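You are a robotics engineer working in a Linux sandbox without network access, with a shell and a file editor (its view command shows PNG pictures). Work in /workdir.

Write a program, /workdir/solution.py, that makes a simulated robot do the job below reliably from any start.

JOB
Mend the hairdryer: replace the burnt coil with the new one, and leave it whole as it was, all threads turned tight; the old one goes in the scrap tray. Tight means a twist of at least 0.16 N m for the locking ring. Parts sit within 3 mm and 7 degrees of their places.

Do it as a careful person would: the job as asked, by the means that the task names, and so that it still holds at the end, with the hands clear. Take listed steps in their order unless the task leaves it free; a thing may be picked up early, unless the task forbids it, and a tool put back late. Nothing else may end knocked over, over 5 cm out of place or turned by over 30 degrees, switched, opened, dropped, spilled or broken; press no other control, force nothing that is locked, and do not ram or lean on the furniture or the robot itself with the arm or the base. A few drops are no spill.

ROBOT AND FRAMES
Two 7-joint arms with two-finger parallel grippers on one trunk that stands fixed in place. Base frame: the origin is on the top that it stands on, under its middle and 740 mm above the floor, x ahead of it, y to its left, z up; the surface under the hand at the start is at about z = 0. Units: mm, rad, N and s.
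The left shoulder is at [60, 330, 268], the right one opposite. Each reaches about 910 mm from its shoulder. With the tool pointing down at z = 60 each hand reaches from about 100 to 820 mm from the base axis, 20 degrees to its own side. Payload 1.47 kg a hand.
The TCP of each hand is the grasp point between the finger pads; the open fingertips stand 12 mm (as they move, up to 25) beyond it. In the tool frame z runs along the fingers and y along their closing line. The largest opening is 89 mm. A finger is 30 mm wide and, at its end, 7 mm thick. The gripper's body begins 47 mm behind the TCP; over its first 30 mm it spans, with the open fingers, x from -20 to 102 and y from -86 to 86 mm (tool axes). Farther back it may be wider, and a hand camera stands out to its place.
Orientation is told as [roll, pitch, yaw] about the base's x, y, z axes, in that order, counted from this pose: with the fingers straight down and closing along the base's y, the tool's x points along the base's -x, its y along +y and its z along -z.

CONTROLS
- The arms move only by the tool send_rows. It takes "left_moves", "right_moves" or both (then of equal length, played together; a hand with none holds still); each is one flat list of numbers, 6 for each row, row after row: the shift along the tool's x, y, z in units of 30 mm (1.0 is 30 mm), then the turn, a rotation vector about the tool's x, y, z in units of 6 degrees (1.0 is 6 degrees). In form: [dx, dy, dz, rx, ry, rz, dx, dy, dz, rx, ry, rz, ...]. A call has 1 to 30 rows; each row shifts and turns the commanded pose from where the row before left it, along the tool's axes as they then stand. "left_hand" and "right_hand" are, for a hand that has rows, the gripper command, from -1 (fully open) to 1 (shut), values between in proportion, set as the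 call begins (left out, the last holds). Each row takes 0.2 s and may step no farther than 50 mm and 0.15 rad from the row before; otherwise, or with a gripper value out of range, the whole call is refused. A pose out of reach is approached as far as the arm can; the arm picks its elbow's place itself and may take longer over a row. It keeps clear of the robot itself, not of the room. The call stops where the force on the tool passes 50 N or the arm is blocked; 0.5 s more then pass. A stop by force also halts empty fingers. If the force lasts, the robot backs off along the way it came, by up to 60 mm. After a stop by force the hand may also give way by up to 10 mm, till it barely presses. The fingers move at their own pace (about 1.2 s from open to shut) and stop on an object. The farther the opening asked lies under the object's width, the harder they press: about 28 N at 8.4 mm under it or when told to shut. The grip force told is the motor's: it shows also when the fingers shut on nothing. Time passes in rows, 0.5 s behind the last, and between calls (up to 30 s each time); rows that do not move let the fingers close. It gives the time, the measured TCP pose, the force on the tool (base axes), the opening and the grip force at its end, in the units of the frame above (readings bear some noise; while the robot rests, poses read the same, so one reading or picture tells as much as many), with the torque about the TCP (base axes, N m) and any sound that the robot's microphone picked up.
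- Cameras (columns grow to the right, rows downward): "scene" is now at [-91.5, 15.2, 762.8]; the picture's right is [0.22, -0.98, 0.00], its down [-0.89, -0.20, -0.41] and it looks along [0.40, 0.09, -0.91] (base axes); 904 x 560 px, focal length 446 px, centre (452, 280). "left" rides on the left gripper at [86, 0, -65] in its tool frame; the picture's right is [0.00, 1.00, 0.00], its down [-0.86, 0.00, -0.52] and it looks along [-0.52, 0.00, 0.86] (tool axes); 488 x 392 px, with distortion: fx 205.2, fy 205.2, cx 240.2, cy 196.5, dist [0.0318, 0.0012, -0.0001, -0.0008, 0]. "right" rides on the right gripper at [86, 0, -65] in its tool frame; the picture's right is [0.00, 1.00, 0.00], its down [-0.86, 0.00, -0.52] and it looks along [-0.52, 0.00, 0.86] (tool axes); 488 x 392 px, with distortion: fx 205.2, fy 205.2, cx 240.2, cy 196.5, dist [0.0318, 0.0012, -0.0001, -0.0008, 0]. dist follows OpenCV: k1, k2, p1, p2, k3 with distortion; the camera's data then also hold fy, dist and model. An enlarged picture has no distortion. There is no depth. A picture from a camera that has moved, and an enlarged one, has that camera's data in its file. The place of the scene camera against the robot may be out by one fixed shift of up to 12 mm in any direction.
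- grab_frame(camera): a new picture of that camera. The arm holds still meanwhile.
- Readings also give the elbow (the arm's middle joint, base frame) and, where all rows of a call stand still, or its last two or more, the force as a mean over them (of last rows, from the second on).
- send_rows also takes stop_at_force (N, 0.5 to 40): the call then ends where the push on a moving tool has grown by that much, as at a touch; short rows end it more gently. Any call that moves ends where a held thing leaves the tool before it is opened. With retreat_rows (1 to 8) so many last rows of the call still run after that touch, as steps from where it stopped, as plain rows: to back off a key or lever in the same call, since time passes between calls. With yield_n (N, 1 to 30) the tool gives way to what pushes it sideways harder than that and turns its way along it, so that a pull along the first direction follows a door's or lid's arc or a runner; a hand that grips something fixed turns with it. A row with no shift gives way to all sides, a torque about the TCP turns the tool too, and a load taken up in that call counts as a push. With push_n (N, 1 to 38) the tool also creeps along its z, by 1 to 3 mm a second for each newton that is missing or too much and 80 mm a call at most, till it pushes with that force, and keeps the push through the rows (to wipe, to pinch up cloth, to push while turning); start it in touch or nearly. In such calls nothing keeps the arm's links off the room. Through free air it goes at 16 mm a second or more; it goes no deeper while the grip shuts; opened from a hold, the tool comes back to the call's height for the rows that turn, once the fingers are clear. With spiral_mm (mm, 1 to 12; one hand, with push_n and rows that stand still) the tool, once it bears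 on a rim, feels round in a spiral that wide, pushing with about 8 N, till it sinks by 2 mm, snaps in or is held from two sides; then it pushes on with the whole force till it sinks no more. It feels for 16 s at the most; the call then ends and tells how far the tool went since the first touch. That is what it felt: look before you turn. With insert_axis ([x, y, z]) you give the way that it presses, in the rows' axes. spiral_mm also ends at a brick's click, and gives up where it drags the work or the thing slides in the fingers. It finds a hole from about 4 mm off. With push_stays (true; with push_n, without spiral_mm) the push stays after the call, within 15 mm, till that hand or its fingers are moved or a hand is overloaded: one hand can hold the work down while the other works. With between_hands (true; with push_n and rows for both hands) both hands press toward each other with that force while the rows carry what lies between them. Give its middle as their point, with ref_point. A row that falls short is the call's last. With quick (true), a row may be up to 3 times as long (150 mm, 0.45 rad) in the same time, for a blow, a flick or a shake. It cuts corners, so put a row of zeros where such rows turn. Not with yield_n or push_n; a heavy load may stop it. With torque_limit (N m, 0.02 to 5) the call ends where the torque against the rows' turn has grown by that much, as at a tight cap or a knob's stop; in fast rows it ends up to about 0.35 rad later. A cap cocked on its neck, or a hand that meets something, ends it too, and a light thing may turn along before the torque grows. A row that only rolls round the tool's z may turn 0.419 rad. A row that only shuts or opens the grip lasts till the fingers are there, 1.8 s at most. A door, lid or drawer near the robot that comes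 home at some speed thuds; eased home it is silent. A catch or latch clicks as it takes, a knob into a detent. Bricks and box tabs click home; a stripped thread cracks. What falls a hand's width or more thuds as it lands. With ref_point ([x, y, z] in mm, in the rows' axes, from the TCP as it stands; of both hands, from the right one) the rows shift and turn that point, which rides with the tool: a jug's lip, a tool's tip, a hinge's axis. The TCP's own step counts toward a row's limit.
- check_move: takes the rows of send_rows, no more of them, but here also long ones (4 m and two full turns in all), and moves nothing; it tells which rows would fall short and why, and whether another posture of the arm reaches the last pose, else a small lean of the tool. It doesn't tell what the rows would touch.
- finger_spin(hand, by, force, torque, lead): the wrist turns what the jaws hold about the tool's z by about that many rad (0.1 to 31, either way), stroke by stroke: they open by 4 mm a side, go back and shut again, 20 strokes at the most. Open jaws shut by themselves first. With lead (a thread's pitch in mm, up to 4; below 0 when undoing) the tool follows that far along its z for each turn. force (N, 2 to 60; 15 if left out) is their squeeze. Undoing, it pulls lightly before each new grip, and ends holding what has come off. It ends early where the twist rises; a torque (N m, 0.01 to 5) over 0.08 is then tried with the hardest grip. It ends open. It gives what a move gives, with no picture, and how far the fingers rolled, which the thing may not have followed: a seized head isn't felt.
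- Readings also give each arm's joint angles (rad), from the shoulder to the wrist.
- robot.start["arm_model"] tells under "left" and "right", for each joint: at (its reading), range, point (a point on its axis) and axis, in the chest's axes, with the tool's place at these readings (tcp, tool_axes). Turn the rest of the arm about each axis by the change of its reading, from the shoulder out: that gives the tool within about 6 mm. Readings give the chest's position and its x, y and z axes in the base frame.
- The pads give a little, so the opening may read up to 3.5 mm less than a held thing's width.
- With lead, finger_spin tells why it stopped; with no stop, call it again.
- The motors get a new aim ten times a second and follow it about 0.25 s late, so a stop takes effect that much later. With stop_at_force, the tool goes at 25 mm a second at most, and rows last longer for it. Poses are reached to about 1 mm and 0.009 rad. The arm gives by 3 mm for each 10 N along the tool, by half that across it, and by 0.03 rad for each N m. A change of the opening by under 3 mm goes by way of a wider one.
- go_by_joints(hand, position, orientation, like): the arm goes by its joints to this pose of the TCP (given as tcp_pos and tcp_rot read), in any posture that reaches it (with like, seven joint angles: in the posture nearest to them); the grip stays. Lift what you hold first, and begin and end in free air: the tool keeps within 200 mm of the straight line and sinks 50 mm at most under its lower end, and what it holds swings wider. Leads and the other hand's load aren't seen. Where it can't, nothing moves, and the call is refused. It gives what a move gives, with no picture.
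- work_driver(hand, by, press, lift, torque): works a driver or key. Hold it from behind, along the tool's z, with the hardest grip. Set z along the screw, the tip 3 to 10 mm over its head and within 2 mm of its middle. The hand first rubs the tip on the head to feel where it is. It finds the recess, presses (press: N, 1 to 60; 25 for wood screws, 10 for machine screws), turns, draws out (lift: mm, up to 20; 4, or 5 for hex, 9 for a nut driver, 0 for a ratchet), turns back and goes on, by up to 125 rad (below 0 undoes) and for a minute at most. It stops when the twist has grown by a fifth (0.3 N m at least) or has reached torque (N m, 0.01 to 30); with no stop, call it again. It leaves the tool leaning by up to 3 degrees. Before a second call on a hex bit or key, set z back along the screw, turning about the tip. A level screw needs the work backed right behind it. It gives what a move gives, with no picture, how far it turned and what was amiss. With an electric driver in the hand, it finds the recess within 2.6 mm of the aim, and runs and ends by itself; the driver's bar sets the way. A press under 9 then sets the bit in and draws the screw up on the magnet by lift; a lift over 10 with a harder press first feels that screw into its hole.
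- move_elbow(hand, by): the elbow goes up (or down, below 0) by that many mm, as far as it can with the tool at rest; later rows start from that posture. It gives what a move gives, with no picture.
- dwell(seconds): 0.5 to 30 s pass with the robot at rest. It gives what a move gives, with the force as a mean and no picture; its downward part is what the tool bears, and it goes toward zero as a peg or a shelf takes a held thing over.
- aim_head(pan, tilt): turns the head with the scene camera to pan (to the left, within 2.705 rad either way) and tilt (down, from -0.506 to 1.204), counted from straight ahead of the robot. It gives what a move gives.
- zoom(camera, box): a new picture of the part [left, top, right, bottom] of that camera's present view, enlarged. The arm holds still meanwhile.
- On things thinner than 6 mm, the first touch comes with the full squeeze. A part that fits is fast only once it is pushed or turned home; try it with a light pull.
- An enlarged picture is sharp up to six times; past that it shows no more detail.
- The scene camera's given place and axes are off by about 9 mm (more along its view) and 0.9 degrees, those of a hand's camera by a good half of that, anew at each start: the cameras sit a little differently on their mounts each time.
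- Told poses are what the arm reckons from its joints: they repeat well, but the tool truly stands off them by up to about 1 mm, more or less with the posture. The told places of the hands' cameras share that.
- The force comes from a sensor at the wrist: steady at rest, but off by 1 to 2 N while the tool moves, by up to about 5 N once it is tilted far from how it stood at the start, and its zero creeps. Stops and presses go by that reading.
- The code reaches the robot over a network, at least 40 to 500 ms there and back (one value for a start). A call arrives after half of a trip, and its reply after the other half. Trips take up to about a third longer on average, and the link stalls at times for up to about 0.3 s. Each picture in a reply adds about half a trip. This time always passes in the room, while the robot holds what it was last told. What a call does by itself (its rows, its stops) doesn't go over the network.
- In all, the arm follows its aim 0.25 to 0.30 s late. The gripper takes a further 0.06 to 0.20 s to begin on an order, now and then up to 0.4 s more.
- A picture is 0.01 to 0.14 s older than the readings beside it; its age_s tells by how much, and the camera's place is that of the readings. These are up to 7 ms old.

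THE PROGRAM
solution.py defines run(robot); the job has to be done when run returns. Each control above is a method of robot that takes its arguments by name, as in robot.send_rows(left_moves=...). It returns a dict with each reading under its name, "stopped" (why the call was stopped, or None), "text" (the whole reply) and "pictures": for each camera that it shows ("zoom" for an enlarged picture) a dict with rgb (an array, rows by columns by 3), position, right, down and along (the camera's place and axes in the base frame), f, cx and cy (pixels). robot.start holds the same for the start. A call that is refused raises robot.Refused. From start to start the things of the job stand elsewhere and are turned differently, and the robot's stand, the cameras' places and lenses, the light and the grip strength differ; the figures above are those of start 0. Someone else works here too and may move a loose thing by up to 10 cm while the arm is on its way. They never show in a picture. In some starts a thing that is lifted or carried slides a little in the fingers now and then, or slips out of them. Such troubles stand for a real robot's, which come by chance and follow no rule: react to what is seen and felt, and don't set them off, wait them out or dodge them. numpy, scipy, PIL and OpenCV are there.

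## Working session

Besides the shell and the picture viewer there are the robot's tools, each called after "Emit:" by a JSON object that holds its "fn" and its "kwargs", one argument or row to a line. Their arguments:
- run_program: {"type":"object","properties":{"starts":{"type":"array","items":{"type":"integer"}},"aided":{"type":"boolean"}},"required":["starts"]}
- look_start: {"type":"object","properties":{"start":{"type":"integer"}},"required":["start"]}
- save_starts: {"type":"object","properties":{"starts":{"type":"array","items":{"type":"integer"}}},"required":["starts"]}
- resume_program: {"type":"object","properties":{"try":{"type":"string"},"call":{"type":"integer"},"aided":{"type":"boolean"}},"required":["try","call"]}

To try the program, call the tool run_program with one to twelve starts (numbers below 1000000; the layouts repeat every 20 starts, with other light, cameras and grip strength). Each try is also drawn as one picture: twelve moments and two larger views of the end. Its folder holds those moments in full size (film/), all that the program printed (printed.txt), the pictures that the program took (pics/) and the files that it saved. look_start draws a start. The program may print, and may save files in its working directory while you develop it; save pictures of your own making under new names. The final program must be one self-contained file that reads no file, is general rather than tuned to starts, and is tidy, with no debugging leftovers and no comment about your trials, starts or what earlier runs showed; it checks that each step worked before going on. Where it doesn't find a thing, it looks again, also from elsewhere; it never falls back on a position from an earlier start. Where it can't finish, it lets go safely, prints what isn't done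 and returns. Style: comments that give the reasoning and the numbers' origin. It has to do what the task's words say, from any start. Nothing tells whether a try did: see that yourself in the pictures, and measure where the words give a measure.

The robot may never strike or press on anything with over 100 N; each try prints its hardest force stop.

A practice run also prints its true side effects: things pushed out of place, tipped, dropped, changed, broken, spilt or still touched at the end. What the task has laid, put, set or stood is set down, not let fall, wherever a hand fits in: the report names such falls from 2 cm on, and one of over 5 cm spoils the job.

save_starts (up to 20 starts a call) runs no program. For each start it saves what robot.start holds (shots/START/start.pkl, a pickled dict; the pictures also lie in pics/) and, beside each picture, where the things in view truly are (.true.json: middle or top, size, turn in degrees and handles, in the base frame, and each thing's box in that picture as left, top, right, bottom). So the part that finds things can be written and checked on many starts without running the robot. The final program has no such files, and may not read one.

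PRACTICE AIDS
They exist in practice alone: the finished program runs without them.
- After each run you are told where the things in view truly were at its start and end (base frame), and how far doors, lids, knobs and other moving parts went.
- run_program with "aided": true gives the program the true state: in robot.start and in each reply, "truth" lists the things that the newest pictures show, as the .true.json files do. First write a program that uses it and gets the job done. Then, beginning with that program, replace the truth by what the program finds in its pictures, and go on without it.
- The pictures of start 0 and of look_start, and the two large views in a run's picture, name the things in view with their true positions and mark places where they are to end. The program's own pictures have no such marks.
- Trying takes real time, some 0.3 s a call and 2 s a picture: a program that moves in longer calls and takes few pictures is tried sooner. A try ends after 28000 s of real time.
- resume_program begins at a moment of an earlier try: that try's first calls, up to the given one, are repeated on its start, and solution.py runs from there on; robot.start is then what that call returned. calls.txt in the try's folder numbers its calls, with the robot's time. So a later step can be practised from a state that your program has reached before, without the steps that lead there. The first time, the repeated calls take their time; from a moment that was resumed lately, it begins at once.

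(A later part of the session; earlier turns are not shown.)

```bash
cd /workdir && sed -n 420,840p src/main.py
```

```text
    least = np.inf
    for box in boxes:
        outside = np.maximum(np.abs((centres - box.middle) @ box.axes) - box.half, 0)
        least = min(least, (np.linalg.norm(outside, axis=-1) - box.rounding - balls[:, 3]).min())
    return least


# ---------------------------------------------------------------------------------------- the bench

# The parts' own measures. top: height of the patterned face over the foot. width: where it is gripped.
# radius: the largest. hold: the TCP's height over the foot, which keeps the fingertips just off the
# dryer's rim. seat: the foot's height in the dryer. hang: how far something hangs below the foot when it
# is lifted. slide: how far it can slide down the fingers and still be held. period: of its symmetry.
Part = namedtuple("Part", "name pattern top width radius hold seat hang slide period")
SHELL = Part("rear shell", GRILLE, 78, 50, 31, 65, 75, 10, 30, 360)  # the loose ring hangs on its flange
STACK = Part("motor stack", FAN, 96, 41, 21, 58, 49, 0, 22, 360)  # held by shield and motor flange at once
OLD_COIL = Part("burnt coil", BURNT_STAR, 54, 33, 21, 57, 45, 0, 20, 60)
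NEW_COIL = Part("new coil", STAR, 54, 33, 21, 57, 45, 0, 20, 60)
COIL_COLOUR = {OLD_COIL: blackness, NEW_COIL: yellowness}
LYING_AXIS, LYING_HOLD = 18.5, 30  # heights of a toppled coil's middle, and of the TCP that grips it

# How a part is held: the width between the jaws, and the TCP's height and lean for setting it down.
Hold = namedtuple("Hold", "width height lean")

RIM = 75  # height of the front shell's rim
TRAY_LENGTH, TRAY_WIDTH, TRAY_FLOOR, TRAY_RIM = 130, 110, 4, 30
WORK_AREA = np.array([300.0, 180.0, 0.0]), 480  # middle and reach of the table before the robot
RIGHT_REST = np.array([270.0, -250.0, 480.0, -20.0, 0.0])  # high up, before its own shoulder
LOOKOUT = np.array([370.0, 400.0, 350.0, 225.0, 0.0])  # here the left arm hides least from the head
SECOND_LOOKOUT = np.array([420.0, 120.0, 390.0, 150.0, 0.0])  # and from here it hides other places
OPEN_MIDDLE = np.array([220.0, 50.0])  # by way of this place the hand gets round the head's mast
CRAMPED = 200  # with the wrist nearer to the shoulder than this, the elbow is folded nearly to its end
WRIST = 250  # how far it lies behind the TCP
LEANS = (0, 14, 21, 30, 45)  # a leaning hand reaches nearer to the shoulder
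HEAD_TILT = 1.145
CLOSE, FAR = 46, 140  # the TCP's height over a part for a close look and for a first one
CARRY = 42  # parts are carried this high: over the tray's rim, yet with no long way to fall


class Bench:
    """Knows what stands where, and takes the left hand about without touching any of it."""

    def __init__(self, robot):
        self.robot = robot
        self.arm = Arm(robot, "left")
        self.arm_at_start = self.arm.position, self.arm.axes
        self.mounts = {"scene": np.zeros(6), "left": np.zeros(6)}
        self.head_view = self.table = None  # the head camera's latest picture, and the plan drawn from it
        self.axis = None  # xy of the dryer
        self.handle = None  # the direction of its handle
        self.leaflet, self.bystanders = [], []  # boxes
        self.tray = None  # middle, length, width, direction
        self.feet = {}  # where each part stands
        self.facing = {}  # which way its pattern lay when it was last seen
        self.held = self.hold = None  # the part in the hand, and how it is held
        self.failed_grips = []

    # ------------------------------------------------------------------ pictures

    def picture(self, camera):
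        return View(self.robot.grab_frame(camera=camera)["pictures"][camera], self.mounts[camera])

    def zoom(self, camera, point, reach):
        """An enlarged picture that shows `reach` mm round the point."""
        whole = self.head_view if camera == "scene" else self.hand_view()
        half = np.clip(reach * whole.focal[1] / whole.local(point)[2], whole.size[1] / 12, whole.size[1] / 2)
        half = half * whole.size / whole.size[1]
        middle = np.clip(whole.pixel(point), half, whole.size - half)
        box = np.r_[middle - half, middle + half].round().astype(int).tolist()
        return View(self.robot.zoom(camera=camera, box=box)["pictures"]["zoom"], self.mounts[camera])

    def hand_view(self):
        """The hand camera as it stands now, without taking a picture."""
        picture = dict(self.robot.start["pictures"]["left"])
        position, axes = self.arm_at_start
        turn = self.arm.axes @ axes.T
        picture["position"] = self.arm.position + turn @ (picture["position"] - position)
        picture.update({key: turn @ picture[key] for key in ("right", "down", "along")})
        return View(picture, self.mounts["left"])

    def head_looks(self):
        """Take fresh pictures of the table for as long as the caller asks, each from elsewhere."""
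        for lookout, pan in ((LOOKOUT, 0.22), (SECOND_LOOKOUT, 0.65), (LOOKOUT, -0.25)):
            self.travel(lookout)
            self.robot.aim_head(pan=pan, tilt=HEAD_TILT)
            self.head_view = self.picture("scene")
            self.table = Plan(self.head_view, *WORK_AREA)
            yield self.head_view

    # ------------------------------------------------------------------ finding things

    def survey(self):
        right = Arm(self.robot, "right")
        right.pose[3] = wrap(right.pose[3])
        for arm, pose in ((right, RIGHT_REST), (self.arm, LOOKOUT)):
            stop = arm.move(at_height(arm.pose, max(arm.pose[2], LOOKOUT[2]))) or arm.move(pose)
            if stop:
                raise Trouble(f"the {arm.side} arm cannot get out of the head camera's way: {stop}")
        if not any(self.find_dryer() and self.calibrate() for _ in self.head_looks()):
            raise Trouble("the dryer is not in sight")
        self.look_round()
        if self.tray is None:
            self.find_tray(self.axis)
        if NEW_COIL not in self.feet:
            self.find(NEW_COIL, [np.r_[self.axis + 150 * heading(self.handle + 180), 0]])

    def find_dryer(self):
        """The fixture's plate is the only thing bluer than the table, but for its print on the leaflet."""
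        plates = self.table.blobs((self.table.warm < -0.05) & (self.table.light < -0.3), 1500, join=24)
        for plate in plates[:4]:
            middle, _, _, direction = rectangle(plate)
            near = np.r_[middle, SHELL.seat + SHELL.top]
            hit = match_by_size(self.zoom("scene", near, 150), GRILLE, near, 130, 25)
            if hit.score > SURE:
                self.axis = self.head_view.at_height(hit.point, near[2])[:2]
                self.handle = direction + 180 * (heading(direction) @ (middle - self.axis) < 0)
                return True
        return False

    def calibrate(self):
        """Find the hand camera's mount and the dryer's axis together, from the grille at its known
        height: seen from opposite sides the mount's error changes sign, and its size gives the range."""
        top = np.r_[self.axis, SHELL.seat + SHELL.top]
        outward = bearing(self.axis - SHOULDER)
        sightings = []
        for height, yaw, reach in ((FAR, 80, 45), (CLOSE, 80, 20), (CLOSE, 260, 25)):
            self.travel(np.r_[top[:2], top[2] + height, outward + yaw, 0])
            view = self.zoom("left", top, reach + 30)
            hit = match_by_size(view, GRILLE, top, reach, 20)
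            if hit.score < SURE:
                return False
            sightings.append((view.picture, view.local(hit.point)))
            top = np.r_[hit.point[:2], top[2]]

        def misfit(guess):
            errors = [guess[:3] / 5, guess[3:6] / 0.01]  # the mount is told to be off by about this much
            for picture, seen in sightings:
                due = View(picture, guess[:6]).local(np.r_[guess[6:], top[2]])
                errors += [(seen[:2] * due[2] / seen[2] - due[:2]) / 0.3, [(seen[2] / due[2] - 1) / 0.01]]
            return np.concatenate(errors)

        fit = least_squares(misfit, np.r_[np.zeros(6), top[:2]])
        if fit.cost > 25:  # about ten times what these errors should add up to
            return False
        # The head camera saw the same grille: its miss there holds for the rest of the table too.
        self.mounts["scene"][:3] = np.r_[fit.x[6:] - self.axis, 0] @ self.head_view.axes
        self.mounts["left"], self.axis = fit.x[:6], fit.x[6:]
        self.feet.update({part: np.r_[self.axis, part.seat] for part in (SHELL, STACK, OLD_COIL)})
        return True

    def look_round(self):
        """Note with the head camera what stands round the closed dryer; someone may have moved it."""
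        view = next(self.head_looks())
        facing = [angle + round(self.handle) + 90 for angle in LEAFLET.angles]  # it stands along the fixture
        edge = match(view, LEAFLET._replace(angles=facing), np.r_[self.axis, 0], 350)
        if edge.score > SURE:
            # Its front rises by 265 over a depth of 97; the box is the slab behind that face.
            axes = rotation([0, 0, np.radians(edge.angle)]) @ rotation([0, np.radians(20), 0])
            self.leaflet = [Box(edge.point + axes @ [40, 0, 141], axes, np.array([40, 215, 141]), 0)]
        self.tray = tray_in(view, *WORK_AREA) or self.tray
        self.bystanders = []
        for middle in small_warm_things(view):
            near = np.r_[middle, NEW_COIL.top]
            hit = match(self.zoom("scene", near, 60), STAR, near, 30)
            if hit.score > SURE:
                self.feet[NEW_COIL] = np.r_[hit.point[:2], 0]
            else:
                self.bystanders.append(post(middle, 25, 45))

    def find_tray(self, near):
        """Look at the tray from above, till it is found right under the hand."""
        def places():
            yield near
            for view in self.head_looks():
                tray = tray_in(view, *WORK_AREA)
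                if tray:
                    yield tray[0]
            yield from round_about(near, 200)

        for place in places():
            for _ in range(4):
                tray = self.hover(place, 220) and tray_in(self.picture("left"), place, 220)
                if not tray:
                    break
                self.tray = tray
                if apart(tray[0], place) < 30:
                    return
                place = tray[0]
        raise Trouble("the scrap tray is not in sight")

    def in_tray(self, foot):
        middle, length, width, direction = self.tray
        along, across = (abs((foot[:2] - middle) @ heading(direction + turn)) for turn in (0, 90))
        return along < length / 2 - 15 and across < width / 2 - 15

    def look_for(self, part, foot, reach):
        """Look with the hand camera for the part's top, and note where it stands."""
        top = foot + [0, 0, part.top]
        view = self.zoom("left", top, reach + 25)
        hit = match(view, part.pattern, top, reach)
        if hit.score < SURE or part in COIL_COLOUR and (hit.score < SURE_STAR or coil_at(view, hit.point) != part):
            return False
        self.feet[part], self.facing[part] = np.r_[hit.point[:2], foot[2]], hit.angle
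        self.bystanders = [box for box in self.bystanders if apart(box.middle, hit.point) > 25]  # that was it
        return True

    def look_for_toppled(self, coil, near):
        """Follow a coil that is on its side till it has stopped rolling, and note how it lies."""
        middle = np.r_[near[:2], LYING_AXIS]
        for _ in range(12):
            hit = match_side(self.zoom("left", middle, 140), COIL_COLOUR[coil], middle, 115)
            if hit.score < SURE_OUTLINE or not self.is_vacant(hit.point, coil):
                return False
            if apart(hit.point, middle) < 1.5:
                self.feet[coil], self.facing[coil] = np.r_[hit.point[:2], 0], hit.angle
                return True
            middle = hit.point
            self.hover(middle, coil.top + FAR)
            self.robot.dwell(seconds=2)
        return False

    def is_vacant(self, xy, part, space=10):
        """Whether all else that is known keeps that far from this place."""
        return room([np.r_[xy[:2], 25, 0, 0]], np.zeros((1, 4)), self.obstacles(part)) > space

    def scan_for(self, part):
        """Places where enlarged pictures of the head camera show something like the part, best first."""
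        hits = []
        for y in (110, 330, -110, 550):
            for x in (90, 310, 530):
                view = self.zoom("scene", np.array([x, y, part.top / 2]), 160)
                hit = match(view, part.pattern, np.array([x, y, part.top]), 115)
                hits.append((hit.score / SURE, *hit.point[:2]))
                if part in COIL_COLOUR:
                    hit = match_side(view, COIL_COLOUR[part], np.array([x, y, LYING_AXIS]), 115)
                    hits.append((hit.score / SURE_OUTLINE * self.is_vacant(hit.point, part), *hit.point[:2]))
        # A half hidden part scores low, and the hand camera has the last word anyway.
        return [np.array([x, y, 0]) for likeness, x, y in sorted(hits, reverse=True)[:5] if likeness > 0.78]

    def find(self, part, likely):
        """Find the part from above: at the likely places, else anywhere on the table.
        Returns whether it is upright."""
        def places():
            yield from likely
            for _ in self.head_looks():
                yield from self.scan_for(part)
            yield from (np.r_[xy, 0] for xy in round_about(likely[0], 160))

        for foot in places():
            inside = foot[2] == part.seat
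            if self.hover(foot, foot[2] + part.top + (CLOSE if inside else FAR)):
                if self.look_for(part, foot, 8 if inside else 115):
                    return True
                if not inside and part in COIL_COLOUR and self.look_for_toppled(part, foot):
                    return False
        raise Trouble(f"the {part.name} is not to be seen anywhere")

    # ------------------------------------------------------------------ getting about

    def in_dryer(self, part):
        return bool(self.feet[part][2] == part.seat)

    def dryer_height(self, but=None):
        return max([RIM] + [part.seat + part.top for part in self.feet
                            if part not in (but, self.held) and self.in_dryer(part)])

    def loose_things(self, but=None):
        boxes = [post(foot, part.radius, foot[2] + part.top) for part, foot in self.feet.items()
                 if part not in (but, self.held) and not self.in_dryer(part)]
        if self.tray:
            middle, length, width, direction = self.tray
            boxes += [block(middle + out / 2 * heading(direction + turn), direction + turn, 4, wall, TRAY_RIM)
                      for turn, out, wall in zip(range(0, 360, 90), (length, width) * 2, (width, length) * 2)]
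        return boxes + self.leaflet + self.bystanders

    def obstacles(self, but=None):
        if not self.feet:
            return []
        fixture = block(self.axis + 95 * heading(self.handle), self.handle, 140, 70, 66)
        head_post = block(np.array([5, 0]), 0, 110, 70, 135)
        return self.loose_things(but) + [post(self.axis, 28, self.dryer_height(but)), fixture, head_post]

    def route(self, pose, via, low):
        """The way there through free air: straight up, across, and down. It runs at one height that
        clears everything, or else low, rising only over what stands in the way."""
        arm, part = self.arm, self.held
        balls = hand_balls(arm.gap)
        if part:
            drop = np.arange(part.hold + part.hang + part.slide - part.radius - 10, -1, -15)
            balls = np.vstack([balls, [(0, 0, z, part.radius) for z in drop]])
        stations = [arm.pose] + ([] if via is None else [np.r_[via, (arm.pose + pose)[2:4] / 2, 0]]) + [pose]
        level = [p for start, end in zip(stations, stations[1:])
                 for p in round_shoulder(at_height(start, 0), at_height(end, 0), 0.5 if part else 1)]
        boxes = self.obstacles()
        ends = arm.pose[2], pose[2]
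        choices = (max(ends) if not low else part.hold + CARRY if part else min(ends)) + np.arange(0, 250, 10)
        heights = [next((z for z in choices if room([at_height(p, z)], balls, boxes) > CLEARANCE), choices[-1])
                   for p in level]
        heights = maximum_filter1d(heights, 3 if low else 2 * len(level))
        path = [arm.pose]
        for corner in [at_height(arm.pose, max(heights[0], arm.pose[2]))] + list(map(at_height, level, heights)):
            if np.abs(corner - path[-1]).max() > 1:
                path += straight(path[-1], corner, 25 if part else 40, 8)
        return path[1:] + straight(path[-1], pose, 25)

    def check_hold(self):
        if self.held and abs(self.arm.gap - self.hold.width) > 2.5:
            raise Mishap(f"the {self.held.name} slipped from the fingers")

    def go(self, pose, onward=()):
        """Go there if the arm can, and could go on through `onward`. Returns whether it did."""
        for via, low in product((None, OPEN_MIDDLE), (True, False) if self.held else (False, True)):
            path = self.route(pose, via, low)
            if self.arm.can_follow(path + list(onward)):
                stop = self.arm.follow(path)
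                self.check_hold()
                if not stop:
                    return True
                if stop != OUT_OF_REACH:
                    raise Trouble(f"the arm stopped on its way: {stop}")
        return False

    def travel(self, pose):
        """Go to a pose in the open, if need be by rising and turning to the middle of the table first."""
        halfway = np.r_[OPEN_MIDDLE, 300, 150, 0]
        if not (self.go(pose) or self.go(halfway) and self.go(pose)):
            raise Trouble("the arm finds no way")

    def hover(self, xy, z):
        """Bring the hand, fingers down, over xy. The camera looks toward the yaw, so where the robot's
        body is in the way it can also look from farther back."""
        middle = bearing(xy[:2] - SHOULDER) + 180  # of the wrist's range
        options = [(back + (abs(twist) + abs(middle + twist - self.arm.pose[3])) / 4,
                    np.r_[xy[:2] - back * heading(middle + twist), z, middle + twist, 0])
                   for back in (0, 60, 120) for twist in range(-120, 121, 40)]
        balls, boxes = hand_balls(self.arm.gap), self.obstacles()
        return any(apart(pose, SHOULDER) > CRAMPED and room([pose], balls, boxes) > CLEARANCE and self.go(pose)
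                   for _, pose in sorted(options, key=lambda option: option[0]))

    def merit(self, pose, gap, boxes):
        """How good a grip is. Room round the hand counts most; with too little, the merit is None."""
        balls = hand_balls(gap)
        space = room([pose], balls, boxes)
        twist = abs(pose[3] - bearing(pose[:2] - SHOULDER) - 180)  # of the wrist, from its middle
        # Balls and boxes stand out from the real things, and the last 30 mm go by feel.
        if twist > 125 or space < -14 or room([drawn_back(pose, 30), drawn_back(pose, 60)], balls, boxes) < 0:
            return None
        cramp = max(CRAMPED - apart(drawn_back(pose, WRIST), SHOULDER), 0)
        failed = sum(np.abs(pose - other).max() < 20 for other in self.failed_grips)
        return min(space, 25) + 4 * min(space, 0) - 3 * cramp - 50 * failed - twist / 30

    def grips(self, part, foot, holds, best_yaw=None):
        """Poses of the hand, each with its hold, for the part at `foot`; the best first."""
        boxes = self.loose_things(part) if foot[2] == part.seat else self.obstacles(part)
        first = bearing(foot[:2] - SHOULDER) if best_yaw is None else best_yaw
        options = []
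        for hold, turn in product(holds, range(-540, 541, 15)):
            pose = np.r_[foot[:2], foot[2] + hold.height, first + turn, hold.lean]
            bonus = -max(hold.lean, 25) * (hold.lean > 0)
            if best_yaw is not None:
                period = 360 if hold.height == LYING_HOLD else part.period
                bonus -= np.sqrt(min(turn % period, -turn % period)) * 2.5
            options.append((self.merit(pose, hold.width + 24, boxes), bonus, pose, hold))
        return best_first(options)

    def side_grips(self, coil):
        """The same for a toppled coil: across its body, clear of the disc, or else end to end.

        Held across, it is upright once the hand has leaned over by 95 degrees. Wrist and camera clear the
        table from -48 to 35. That is enough: the coil rocks onto its disc from up to 39 degrees off.
        """
        foot, boxes, footward = self.feet[coil], self.obstacles(coil), self.facing[coil]
        righting = {(0, 35): -48, (0, 25): -48, (180, -48): 35} if coil is NEW_COIL else {}  # lean afterward
        options = []
        for turn, lean, shift in product(range(-360, 541, 90), (0, 25, 35, -48), (0, 11, 18)):
            if (turn % 180 == 0) != (shift > 0):
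                continue
            pose = np.r_[foot[:2] - shift * heading(footward), LYING_HOLD, footward + turn, lean]
            hold, bonus = Hold(coil.width if shift else coil.top, LYING_HOLD, lean), -abs(lean) / 2
            if (turn % 360, lean) in righting:
                hold, bonus = Hold(coil.width, coil.top / 2 + shift, righting[turn % 360, lean]), abs(lean)
            options.append((self.merit(pose, hold.width + 16, boxes), bonus - shift / 10, pose, hold))
        return best_first(options)

    def approach(self, grips, before):
        """Go to before(pose) for the first of the grips that can be reached; returns that grip, or None."""
        for pose, hold in grips:
            beyond = at_height(pose, pose[2] - 6)
            # Near its limits the arm's posture counts, so the last stretch is checked again from there.
            if self.go(before(pose), [beyond]) and self.arm.can_follow(straight(self.arm.pose, beyond, 5)):
                return pose, hold
        return None

    def free_spots(self, part):
        """Bare places on the table with room for the hand round them, the nearest first."""
        for space in (85, 60):  # room for the open jaws turned any way, or at least some way
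            for distance, side in product(range(120, 420, 20), sorted(range(-180, 180, 10), key=abs)):
                spot = np.r_[self.axis + distance * heading(self.handle + 180 + side), 0]
                if (CRAMPED + 30 < apart(spot, SHOULDER) < 620 and self.is_vacant(spot, part, space)
                        and self.table.is_bare(spot, 40)):
                    yield spot

    def tray_spots(self):
        """The middle of the tray, and after that a place on its most open side."""
        middle = self.tray[0]
        return [np.r_[middle + shift * heading(bearing(OPEN_MIDDLE - middle)), TRAY_FLOOR] for shift in (0, 25)]


def best_first(options):
    possible = [option for option in options if option[0] is not None]
    return [option[2:] for option in sorted(possible, key=lambda option: -option[0] - option[1])]


def coil_at(view, top):
    """Both coils have the same star, but green is over blue by about 25 in clean mica and by 3 in soot."""
    rgb = view.plan(top, 15, 1)[0]
    return NEW_COIL if np.percentile(rgb[..., 1] - rgb[..., 2], 85) > 11 else OLD_COIL


def round_about(xy, distance):
    return [xy[:2] + distance * heading(direction) for direction in range(0, 360, 60)]
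```

```bash
cd /workdir && sed -n 840,1300p src/main.py
```

```text
    return [xy[:2] + distance * heading(direction) for direction in range(0, 360, 60)]


def tray_in(view, near, reach):
    """The scrap tray is the one large red rectangle."""
    plan = Plan(view, np.r_[near[:2], TRAY_RIM], reach)
    for blob in plan.blobs(plan.red > 0.5, 6000, join=9):
        tray = rectangle(blob)
        if abs(tray[1] - TRAY_LENGTH) < 25 and abs(tray[2] - TRAY_WIDTH) < 25:
            return tray
    return None


def small_warm_things(view):
    """Middles of copper, gold or orange things of a coil's size that stand on bare table."""
    plan = Plan(view, WORK_AREA[0] + [0, 0, NEW_COIL.top / 2], WORK_AREA[1])
    for blob in plan.blobs(plan.warm > 0.45, 400, join=9):
        distance = np.linalg.norm(plan.points[..., :2] - blob.mean(axis=0), axis=-1)
        around = plan.warm[(distance > 40) & (distance < 55)]
        if len(blob) * plan.STEP ** 2 < 5000 and (around < 0.1).mean() > 0.3:
            yield blob.mean(axis=0)


# ---------------------------------------------------------------------------------------- the ring

class Ring:
    """Turns the locking ring stroke by stroke.

    It lies too deep under the shell's top to be gripped from above. Leaning by 52 degrees, the palm
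    just clears the shell and the camera the table, and the whole hand swings round the dryer's axis.
    """
    WIDTH, LEAN, GRIP_HEIGHT = 62, 52, 75
    THREAD, PITCH = 3 * 360, 3.0  # three turns from tight to free
    TIGHT = 0.4  # well over the 0.16 that is asked: the wrist's reading is only good to about 0.1

    def __init__(self, bench):
        self.bench, self.arm = bench, bench.arm
        self.undone = 0  # degrees from tight
        self.low = self.high = None  # the sides, seen from the axis, between which the hand swings

    @property
    def side(self):
        return self.arm.pose[3] - 180

    def pose(self, side, undone):
        rise = np.clip(undone, 0, self.THREAD) / 360 * self.PITCH * 0.9  # lags a little: never pulls
        grip = np.r_[self.bench.axis, self.GRIP_HEIGHT + rise, side + 180, self.LEAN]
        return drawn_back(grip, 9)  # the pads' middle is 9 ahead of the TCP

    def arc(self, start, end, holding=False, step=7.0):
        sides = np.linspace(start, end, max(int(np.ceil(abs(end - start) / step)), 1) + 1)[1:]
        return [self.pose(side, self.undone + holding * (side - start)) for side in sides]

    def over_dryer(self, side):
        return np.r_[self.bench.axis, SHELL.seat + SHELL.top + CLOSE, side + 180, 0]

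    def take_stance(self):
        """Choose the arc for the strokes and put the open jaws round the ring."""
        bench, arm = self.bench, self.arm
        runs = [[]]
        # Within 65 degrees of the side opposite the handle the fingers keep off handle and switch.
        for side in wrap(bench.handle + 180) + np.arange(-65, 66, 5):
            pose = self.pose(side, 0)
            if room([pose, drawn_back(pose, 60)], hand_balls(self.WIDTH + 14), bench.loose_things()) > CLEARANCE:
                runs[-1].append(side)
            else:
                runs.append([])
        sides = max(runs, key=len)
        arm.set_gap(self.WIDTH + 14)
        for high in sides[:5:-2]:
            self.low, self.high = max(sides[0], high - 90), high
            middle = (self.low + high) / 2
            grip = self.pose(middle, self.undone)
            # The elbow may settle otherwise in the real strokes, so the check goes 8 degrees farther.
            strokes = self.arc(middle, high + 8, step=15) + self.arc(high + 8, self.low, step=15)
            if arm.can_follow([drawn_back(grip, 130), grip] + strokes):
                bench.travel(self.over_dryer(middle))
                if (arm.move(drawn_back(grip, 130)) or arm.move(drawn_back(grip, 40))
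                        or arm.move(grip, step=5, stop_at_force=10)):
                    raise Trouble("something is in the way to the ring")
                return
        raise Trouble("there is no room to turn the ring")

    def swing(self, end, holding=False, step=7.0, **options):
        """Swing to that side. Where the arm's reach ends first, the arc is cut short for good."""
        start = self.side
        stop = self.arm.follow(self.arc(start, end, holding, step), loaded=holding, **options)
        self.undone += holding * (self.side - start)
        if stop != OUT_OF_REACH:
            return stop
        self.low, self.high = (self.low, self.side - 8) if end > start else (self.side + 8, self.high)
        if self.high - self.low < 20:
            raise Trouble("the arm cannot swing round the ring")
        return None

    def open_and_swing(self, side):
        if self.arm.gap_asked < self.WIDTH:
            self.arm.set_gap(self.WIDTH + 12)
        if self.swing(side):
            raise Trouble("the open hand meets something beside the ring")

    def close(self, squeeze=6):
        """6 mm under the width gives about 17 N: the fingers slip before they could harm the thread."""
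        self.arm.set_gap(self.WIDTH - squeeze)
        if abs(self.arm.gap - self.WIDTH + 1.5) > 2.5:
            raise Trouble("the jaws do not get hold of the ring")

    def leave(self):
        arm = self.arm
        self.open_and_swing((self.low + self.high) / 2)
        clear = self.over_dryer(self.side) + [0, 0, 20, 0, 0]
        if arm.move(drawn_back(arm.pose, 130), step=25) or arm.move(clear):
            raise Trouble("the hand cannot get away from the ring")

    def is_free(self):
        """Pull the gripped ring up by 3 mm. On its thread it stays and the arm gives instead."""
        arm = self.arm
        pose, height, force = arm.pose, arm.position[2], arm.read("wrist_force")[2]
        arm.move(pose + [0, 0, 3, 0, 0], loaded=True)
        if arm.position[2] - height > 1.5 and force - arm.read("wrist_force")[2] < 3.5:
            return True  # let go, it settles on the thread's start by itself
        arm.move(pose, loaded=True, stop_at_force=15)
        return False

    def turn_out(self):
        while self.undone < self.THREAD + 720:
            self.open_and_swing(self.low)
            self.close()
            stop = self.swing(self.high, holding=True)
            if stop:
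                raise Trouble(f"the ring does not turn: {stop}")
            if self.undone >= self.THREAD and self.is_free():
                self.undone = self.THREAD
                return
        raise Trouble("the ring does not come off")

    def twist(self):
        """The torque on the hand about the dryer's axis."""
        (x, y), force = (self.arm.position[:2] - self.bench.axis) / 1000, self.arm.read("wrist_force")
        return self.arm.read("ft_torque")[2] + x * force[1] - y * force[0]

    def twist_home(self):
        """Creep on by single degrees and read the twist at rest; returns it once the ring is tight.
        A stop by torque comes late and jerks the hand back, so it cannot serve as the last word."""
        self.open_and_swing((self.low + self.high) / 2 + 15)
        zero = self.twist()
        self.close(7)
        for _ in range(30):
            self.swing(self.side - 1, holding=True)
            if self.twist() - zero > self.TIGHT:
                return self.twist() - zero
        return None

    def turn_in(self):
        while self.undone > -360:
            self.open_and_swing(self.high)
            self.close()
            step = 7.0 if self.undone > self.high - self.low + 60 else 3.0  # slowly toward the end
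            twist = self.swing(self.low, True, step, torque_limit=0.3) and self.twist_home()
            if twist:
                return twist
        return None

    def undo(self):
        self.take_stance()
        self.turn_out()
        self.leave()

    def do_up(self):
        self.take_stance()
        for _ in range(2):
            twist = self.turn_in()
            if twist and self.undone < 120:  # 1 mm of travel; if it is fast any earlier, the thread has crossed
                self.leave()
                return twist
            if twist:
                self.turn_out()
        raise Trouble("the ring does not run home on its thread")


# ---------------------------------------------------------------------------------------- the job

class Job:
    def __init__(self, robot):
        self.bench = Bench(robot)
        self.arm = self.bench.arm
        self.ring = Ring(self.bench)
        self.turned = dict.fromkeys((SHELL, STACK, OLD_COIL, NEW_COIL), 0)  # against its way in the dryer
        self.old_facing = 0  # how the burnt coil's plates stood
        self.taken_yaw = None  # the hand's yaw when it took the held part

    def steps(self):
        return [("look over the bench", self.bench.survey),
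                ("undo the locking ring", self.open_up),
                ("take off the rear shell", partial(self.persist, SHELL, self.set_aside)),
                ("take out fan, motor and heat shield", partial(self.persist, STACK, self.set_aside)),
                ("put the burnt coil in the scrap tray", partial(self.persist, OLD_COIL, self.scrap)),
                ("fit the new coil", partial(self.persist, NEW_COIL, self.fit)),
                ("put back heat shield, motor and fan", partial(self.persist, STACK, self.fit)),
                ("put on the rear shell", partial(self.persist, SHELL, self.fit)),
                ("tighten the locking ring", self.close_up)]

    def open_up(self):
        self.ring.undo()
        self.bench.look_round()

    def close_up(self):
        bench = self.bench
        bench.look_round()
        twist = self.ring.do_up()
        if not self.stands_at(SHELL, np.r_[bench.axis, SHELL.seat]):
            raise Trouble("the rear shell does not sit right under the ring")
        print(f"The locking ring took a twist of {twist:.2f} N m.")
        bench.travel(LOOKOUT)

    def persist(self, part, attempt):
        """Repeat the attempt, each time from where the part then is, till it reports success."""
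        likely = [self.bench.feet[part]]
        for _ in range(10):
            try:
                if attempt(part, likely):
                    return
                likely = [self.bench.feet[part]]
            except Mishap as mishap:
                print(f"Once more: {mishap}.")
                likely = self.recover(part)
        raise Trouble(f"the {part.name} cannot be brought to its place")

    def set_aside(self, part, likely):
        return self.carry(part, self.bench.find(part, likely), self.bench.free_spots(part))

    def fit(self, part, likely):
        return self.carry(part, self.bench.find(part, likely), [np.r_[self.bench.axis, part.seat]])

    def scrap(self, coil, likely):
        """The tray may be moved at any time, so only a fresh look at both counts as success."""
        bench = self.bench
        bench.find_tray(bench.tray[0])
        upright = bench.find(coil, likely)
        if bench.in_tray(bench.feet[coil]):
            return True
        self.carry(coil, upright, bench.tray_spots())
        return False

    def carry(self, part, upright, places):
        """Take the part from where it was just seen; returns whether it now stands at one of the places.
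        A slanting grip only serves to get it into the open, where it can be taken from above."""
        bench = self.bench
        self.take(part, *(self.line_up(part) if upright else self.line_up_toppled(part)))
        direct = bench.hold.lean == 0 and (upright or part is OLD_COIL)
        foot = self.put(places if direct else bench.free_spots(part))
        if direct and upright and not self.stands_at(part, foot):
            raise Mishap(f"the {part.name} does not stand as it was put")
        return direct

    def line_up(self, part):
        """Bring the open hand before the part and look once more; returns the pose and hold to take it."""
        bench, foot = self.bench, self.bench.feet[part]
        self.arm.set_gap(part.width + 24)
        grip = bench.approach(bench.grips(part, foot, [Hold(part.width, part.hold, lean) for lean in LEANS]),
                              lambda pose: drawn_back(pose, part.top - part.hold + CLOSE))
        if grip is None:
            raise Trouble(f"the {part.name} is out of reach")
        if not bench.look_for(part, foot, 20):
            raise Mishap(f"the {part.name} is no longer where it was")
        return np.r_[bench.feet[part][:2], grip[0][2:]], grip[1]

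    def line_up_toppled(self, coil):
        grip = self.bench.approach(self.bench.side_grips(coil), lambda pose: drawn_back(pose, 70))
        if grip is None:
            raise Trouble(f"the {coil.name} lies where the hand cannot take it")
        self.arm.set_gap(grip[1].width + 16)
        return grip

    def take(self, part, grip, hold):
        bench, arm = self.bench, self.arm
        opening, before = arm.gap_asked, drawn_back(grip, np.linalg.norm(arm.pose[:3] - grip[:3]) - 8)
        blocked = arm.move(before) or arm.move(grip, step=5, stop_at_force=5)
        if not blocked:
            arm.set_gap(hold.width - 11)  # the full squeeze
        if blocked or abs(arm.gap - hold.width) > 2.5:
            arm.set_gap(opening)
            arm.move(before, step=15)
            bench.failed_grips.append(grip)
            raise Mishap(f"the jaws did not get hold of the {part.name}")
        inside = bench.in_dryer(part)
        if part is OLD_COIL and inside:
            self.old_facing = bench.facing[part]
        if part is NEW_COIL:
            self.turned[part] = bench.facing[part] - self.old_facing
        bench.held, bench.hold, self.taken_yaw = part, hold, grip[3]
        clear = at_height(grip, inside * bench.dryer_height() + part.hang + part.slide + part.hold)
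        # Should the stack slip, the jaws close on its loose fan: short lifts keep that on its shaft.
        for pose in straight(grip, clear, 12 if part is STACK else 200):
            stop = arm.move(pose, step=5, stop_at_force=12)
            bench.check_hold()
            if stop:
                self.lower_and_open()
                raise Mishap(f"the {part.name} caught on its way up")

    def put(self, places):
        """Set the held part down at the first of these places that can be reached; returns that place."""
        bench, arm = self.bench, self.arm
        part, hold = bench.held, bench.hold
        for foot in places:
            inside = foot[2] == part.seat
            over = (bench.dryer_height() if inside else foot[2]) + part.hang + part.slide + part.hold + 3
            best_yaw = self.taken_yaw - self.turned[part] if inside else None  # as it was
            if part is NEW_COIL and hold.height == LYING_HOLD:  # foot toward the shoulder: easiest to stand up
                best_yaw = self.taken_yaw - bench.facing[part] + bearing(SHOULDER - foot[:2])
            grip = bench.approach(bench.grips(part, foot, [hold], best_yaw), partial(at_height, z=over))
            if grip is not None:
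                break
        else:
            raise Trouble(f"there is no place in reach for the {part.name}")
        pose = grip[0]
        if not self.lower(part, pose, inside):
            if not inside:
                bench.bystanders.append(post(foot, 25, 60))
            self.put(bench.free_spots(part))
            raise Mishap(f"the {part.name} met something on its way down")
        arm.set_gap(hold.width + 24)
        bench.held, bench.feet[part] = None, foot
        self.turned[part] += pose[3] - self.taken_yaw
        arm.move(np.r_[foot[:2], foot[2] + part.top + CLOSE, pose[3], 0], step=15)
        return foot

    def lower(self, part, pose, inside):
        """Go down till the part bears on something; returns whether that is where it should."""
        arm = self.arm
        for feels_left in range(3 * inside, -1, -1):
            arm.move(at_height(arm.pose, pose[2] - 4), step=3, stop_at_force=4)
            self.bench.check_hold()
            # Whatever could be in the way is higher than a slide in the fingers can make it seem.
            if arm.position[2] < pose[2] + part.slide:
                return True
            if feels_left:
                arm.feel_for_hole(6, 4)
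        return False

    def stands_at(self, part, foot):
        """The camera looks at a slant, so a part that sits too high seems to be off its place too."""
        allowed = 4 if foot[2] == part.seat else 15
        return self.bench.look_for(part, foot, 20) and apart(self.bench.feet[part], foot) < allowed

    def lower_and_open(self):
        """Set down what the jaws hold on whatever is under it, and draw the hand off."""
        arm = self.arm
        arm.move(at_height(arm.pose, 25), step=3, stop_at_force=4)  # there the fingertips reach the table
        arm.set_gap(min(arm.gap + 24, FULL_GAP))
        self.bench.held = None
        arm.move(drawn_back(arm.pose, 70), step=15)

    def recover(self, part):
        """Empty the hand after a mishap; returns the places where the part is likely to be."""
        bench, arm = self.bench, self.arm
        over_dryer = apart(arm.pose, bench.axis) < 8
        likely = [np.r_[bench.axis, part.seat]] if over_dryer else []
        likely.append(np.r_[arm.pose[:2], 0] if bench.held else bench.feet[part])
        if bench.held and arm.gap > arm.gap_asked + 3:  # the jaws closed on a thinner piece of it
            if part is STACK and over_dryer:
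                arm.move(at_height(arm.pose, part.seat + part.hold), step=3, stop_at_force=4)
                arm.feel_for_hole(4, 2)  # the fan has to be over its shaft before it is let go
            self.lower_and_open()
        bench.held = None
        arm.set_gap(part.width + 24)
        return likely

    def let_go(self):
        """Leave nothing in the hand and the hand clear, however far the job has come."""
        bench, arm = self.bench, self.arm
        if bench.held:
            try:
                self.put(bench.free_spots(bench.held))
            except Trouble:
                if bench.held:
                    self.lower_and_open()
        arm.set_gap(min(arm.gap + 14, FULL_GAP))
        if arm.pose[2] < 200:
            arm.move(drawn_back(arm.pose, 130), step=10, stop_at_force=15)


def run(robot):
    job = Job(robot)
    steps = job.steps()
    try:
        while steps:
            steps[0][1]()
            steps.pop(0)
        print("The hairdryer is mended, and the burnt coil is in the scrap tray.")
    except (Trouble, robot.Refused) as trouble:
        print(f"Stopped: {trouble}.")
        print("Not done: " + "; ".join(name for name, _ in steps) + ".")
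        try:
            job.let_go()
        except (Trouble, robot.Refused) as further:
            print(f"The hand could not be drawn clear: {further}.")
```

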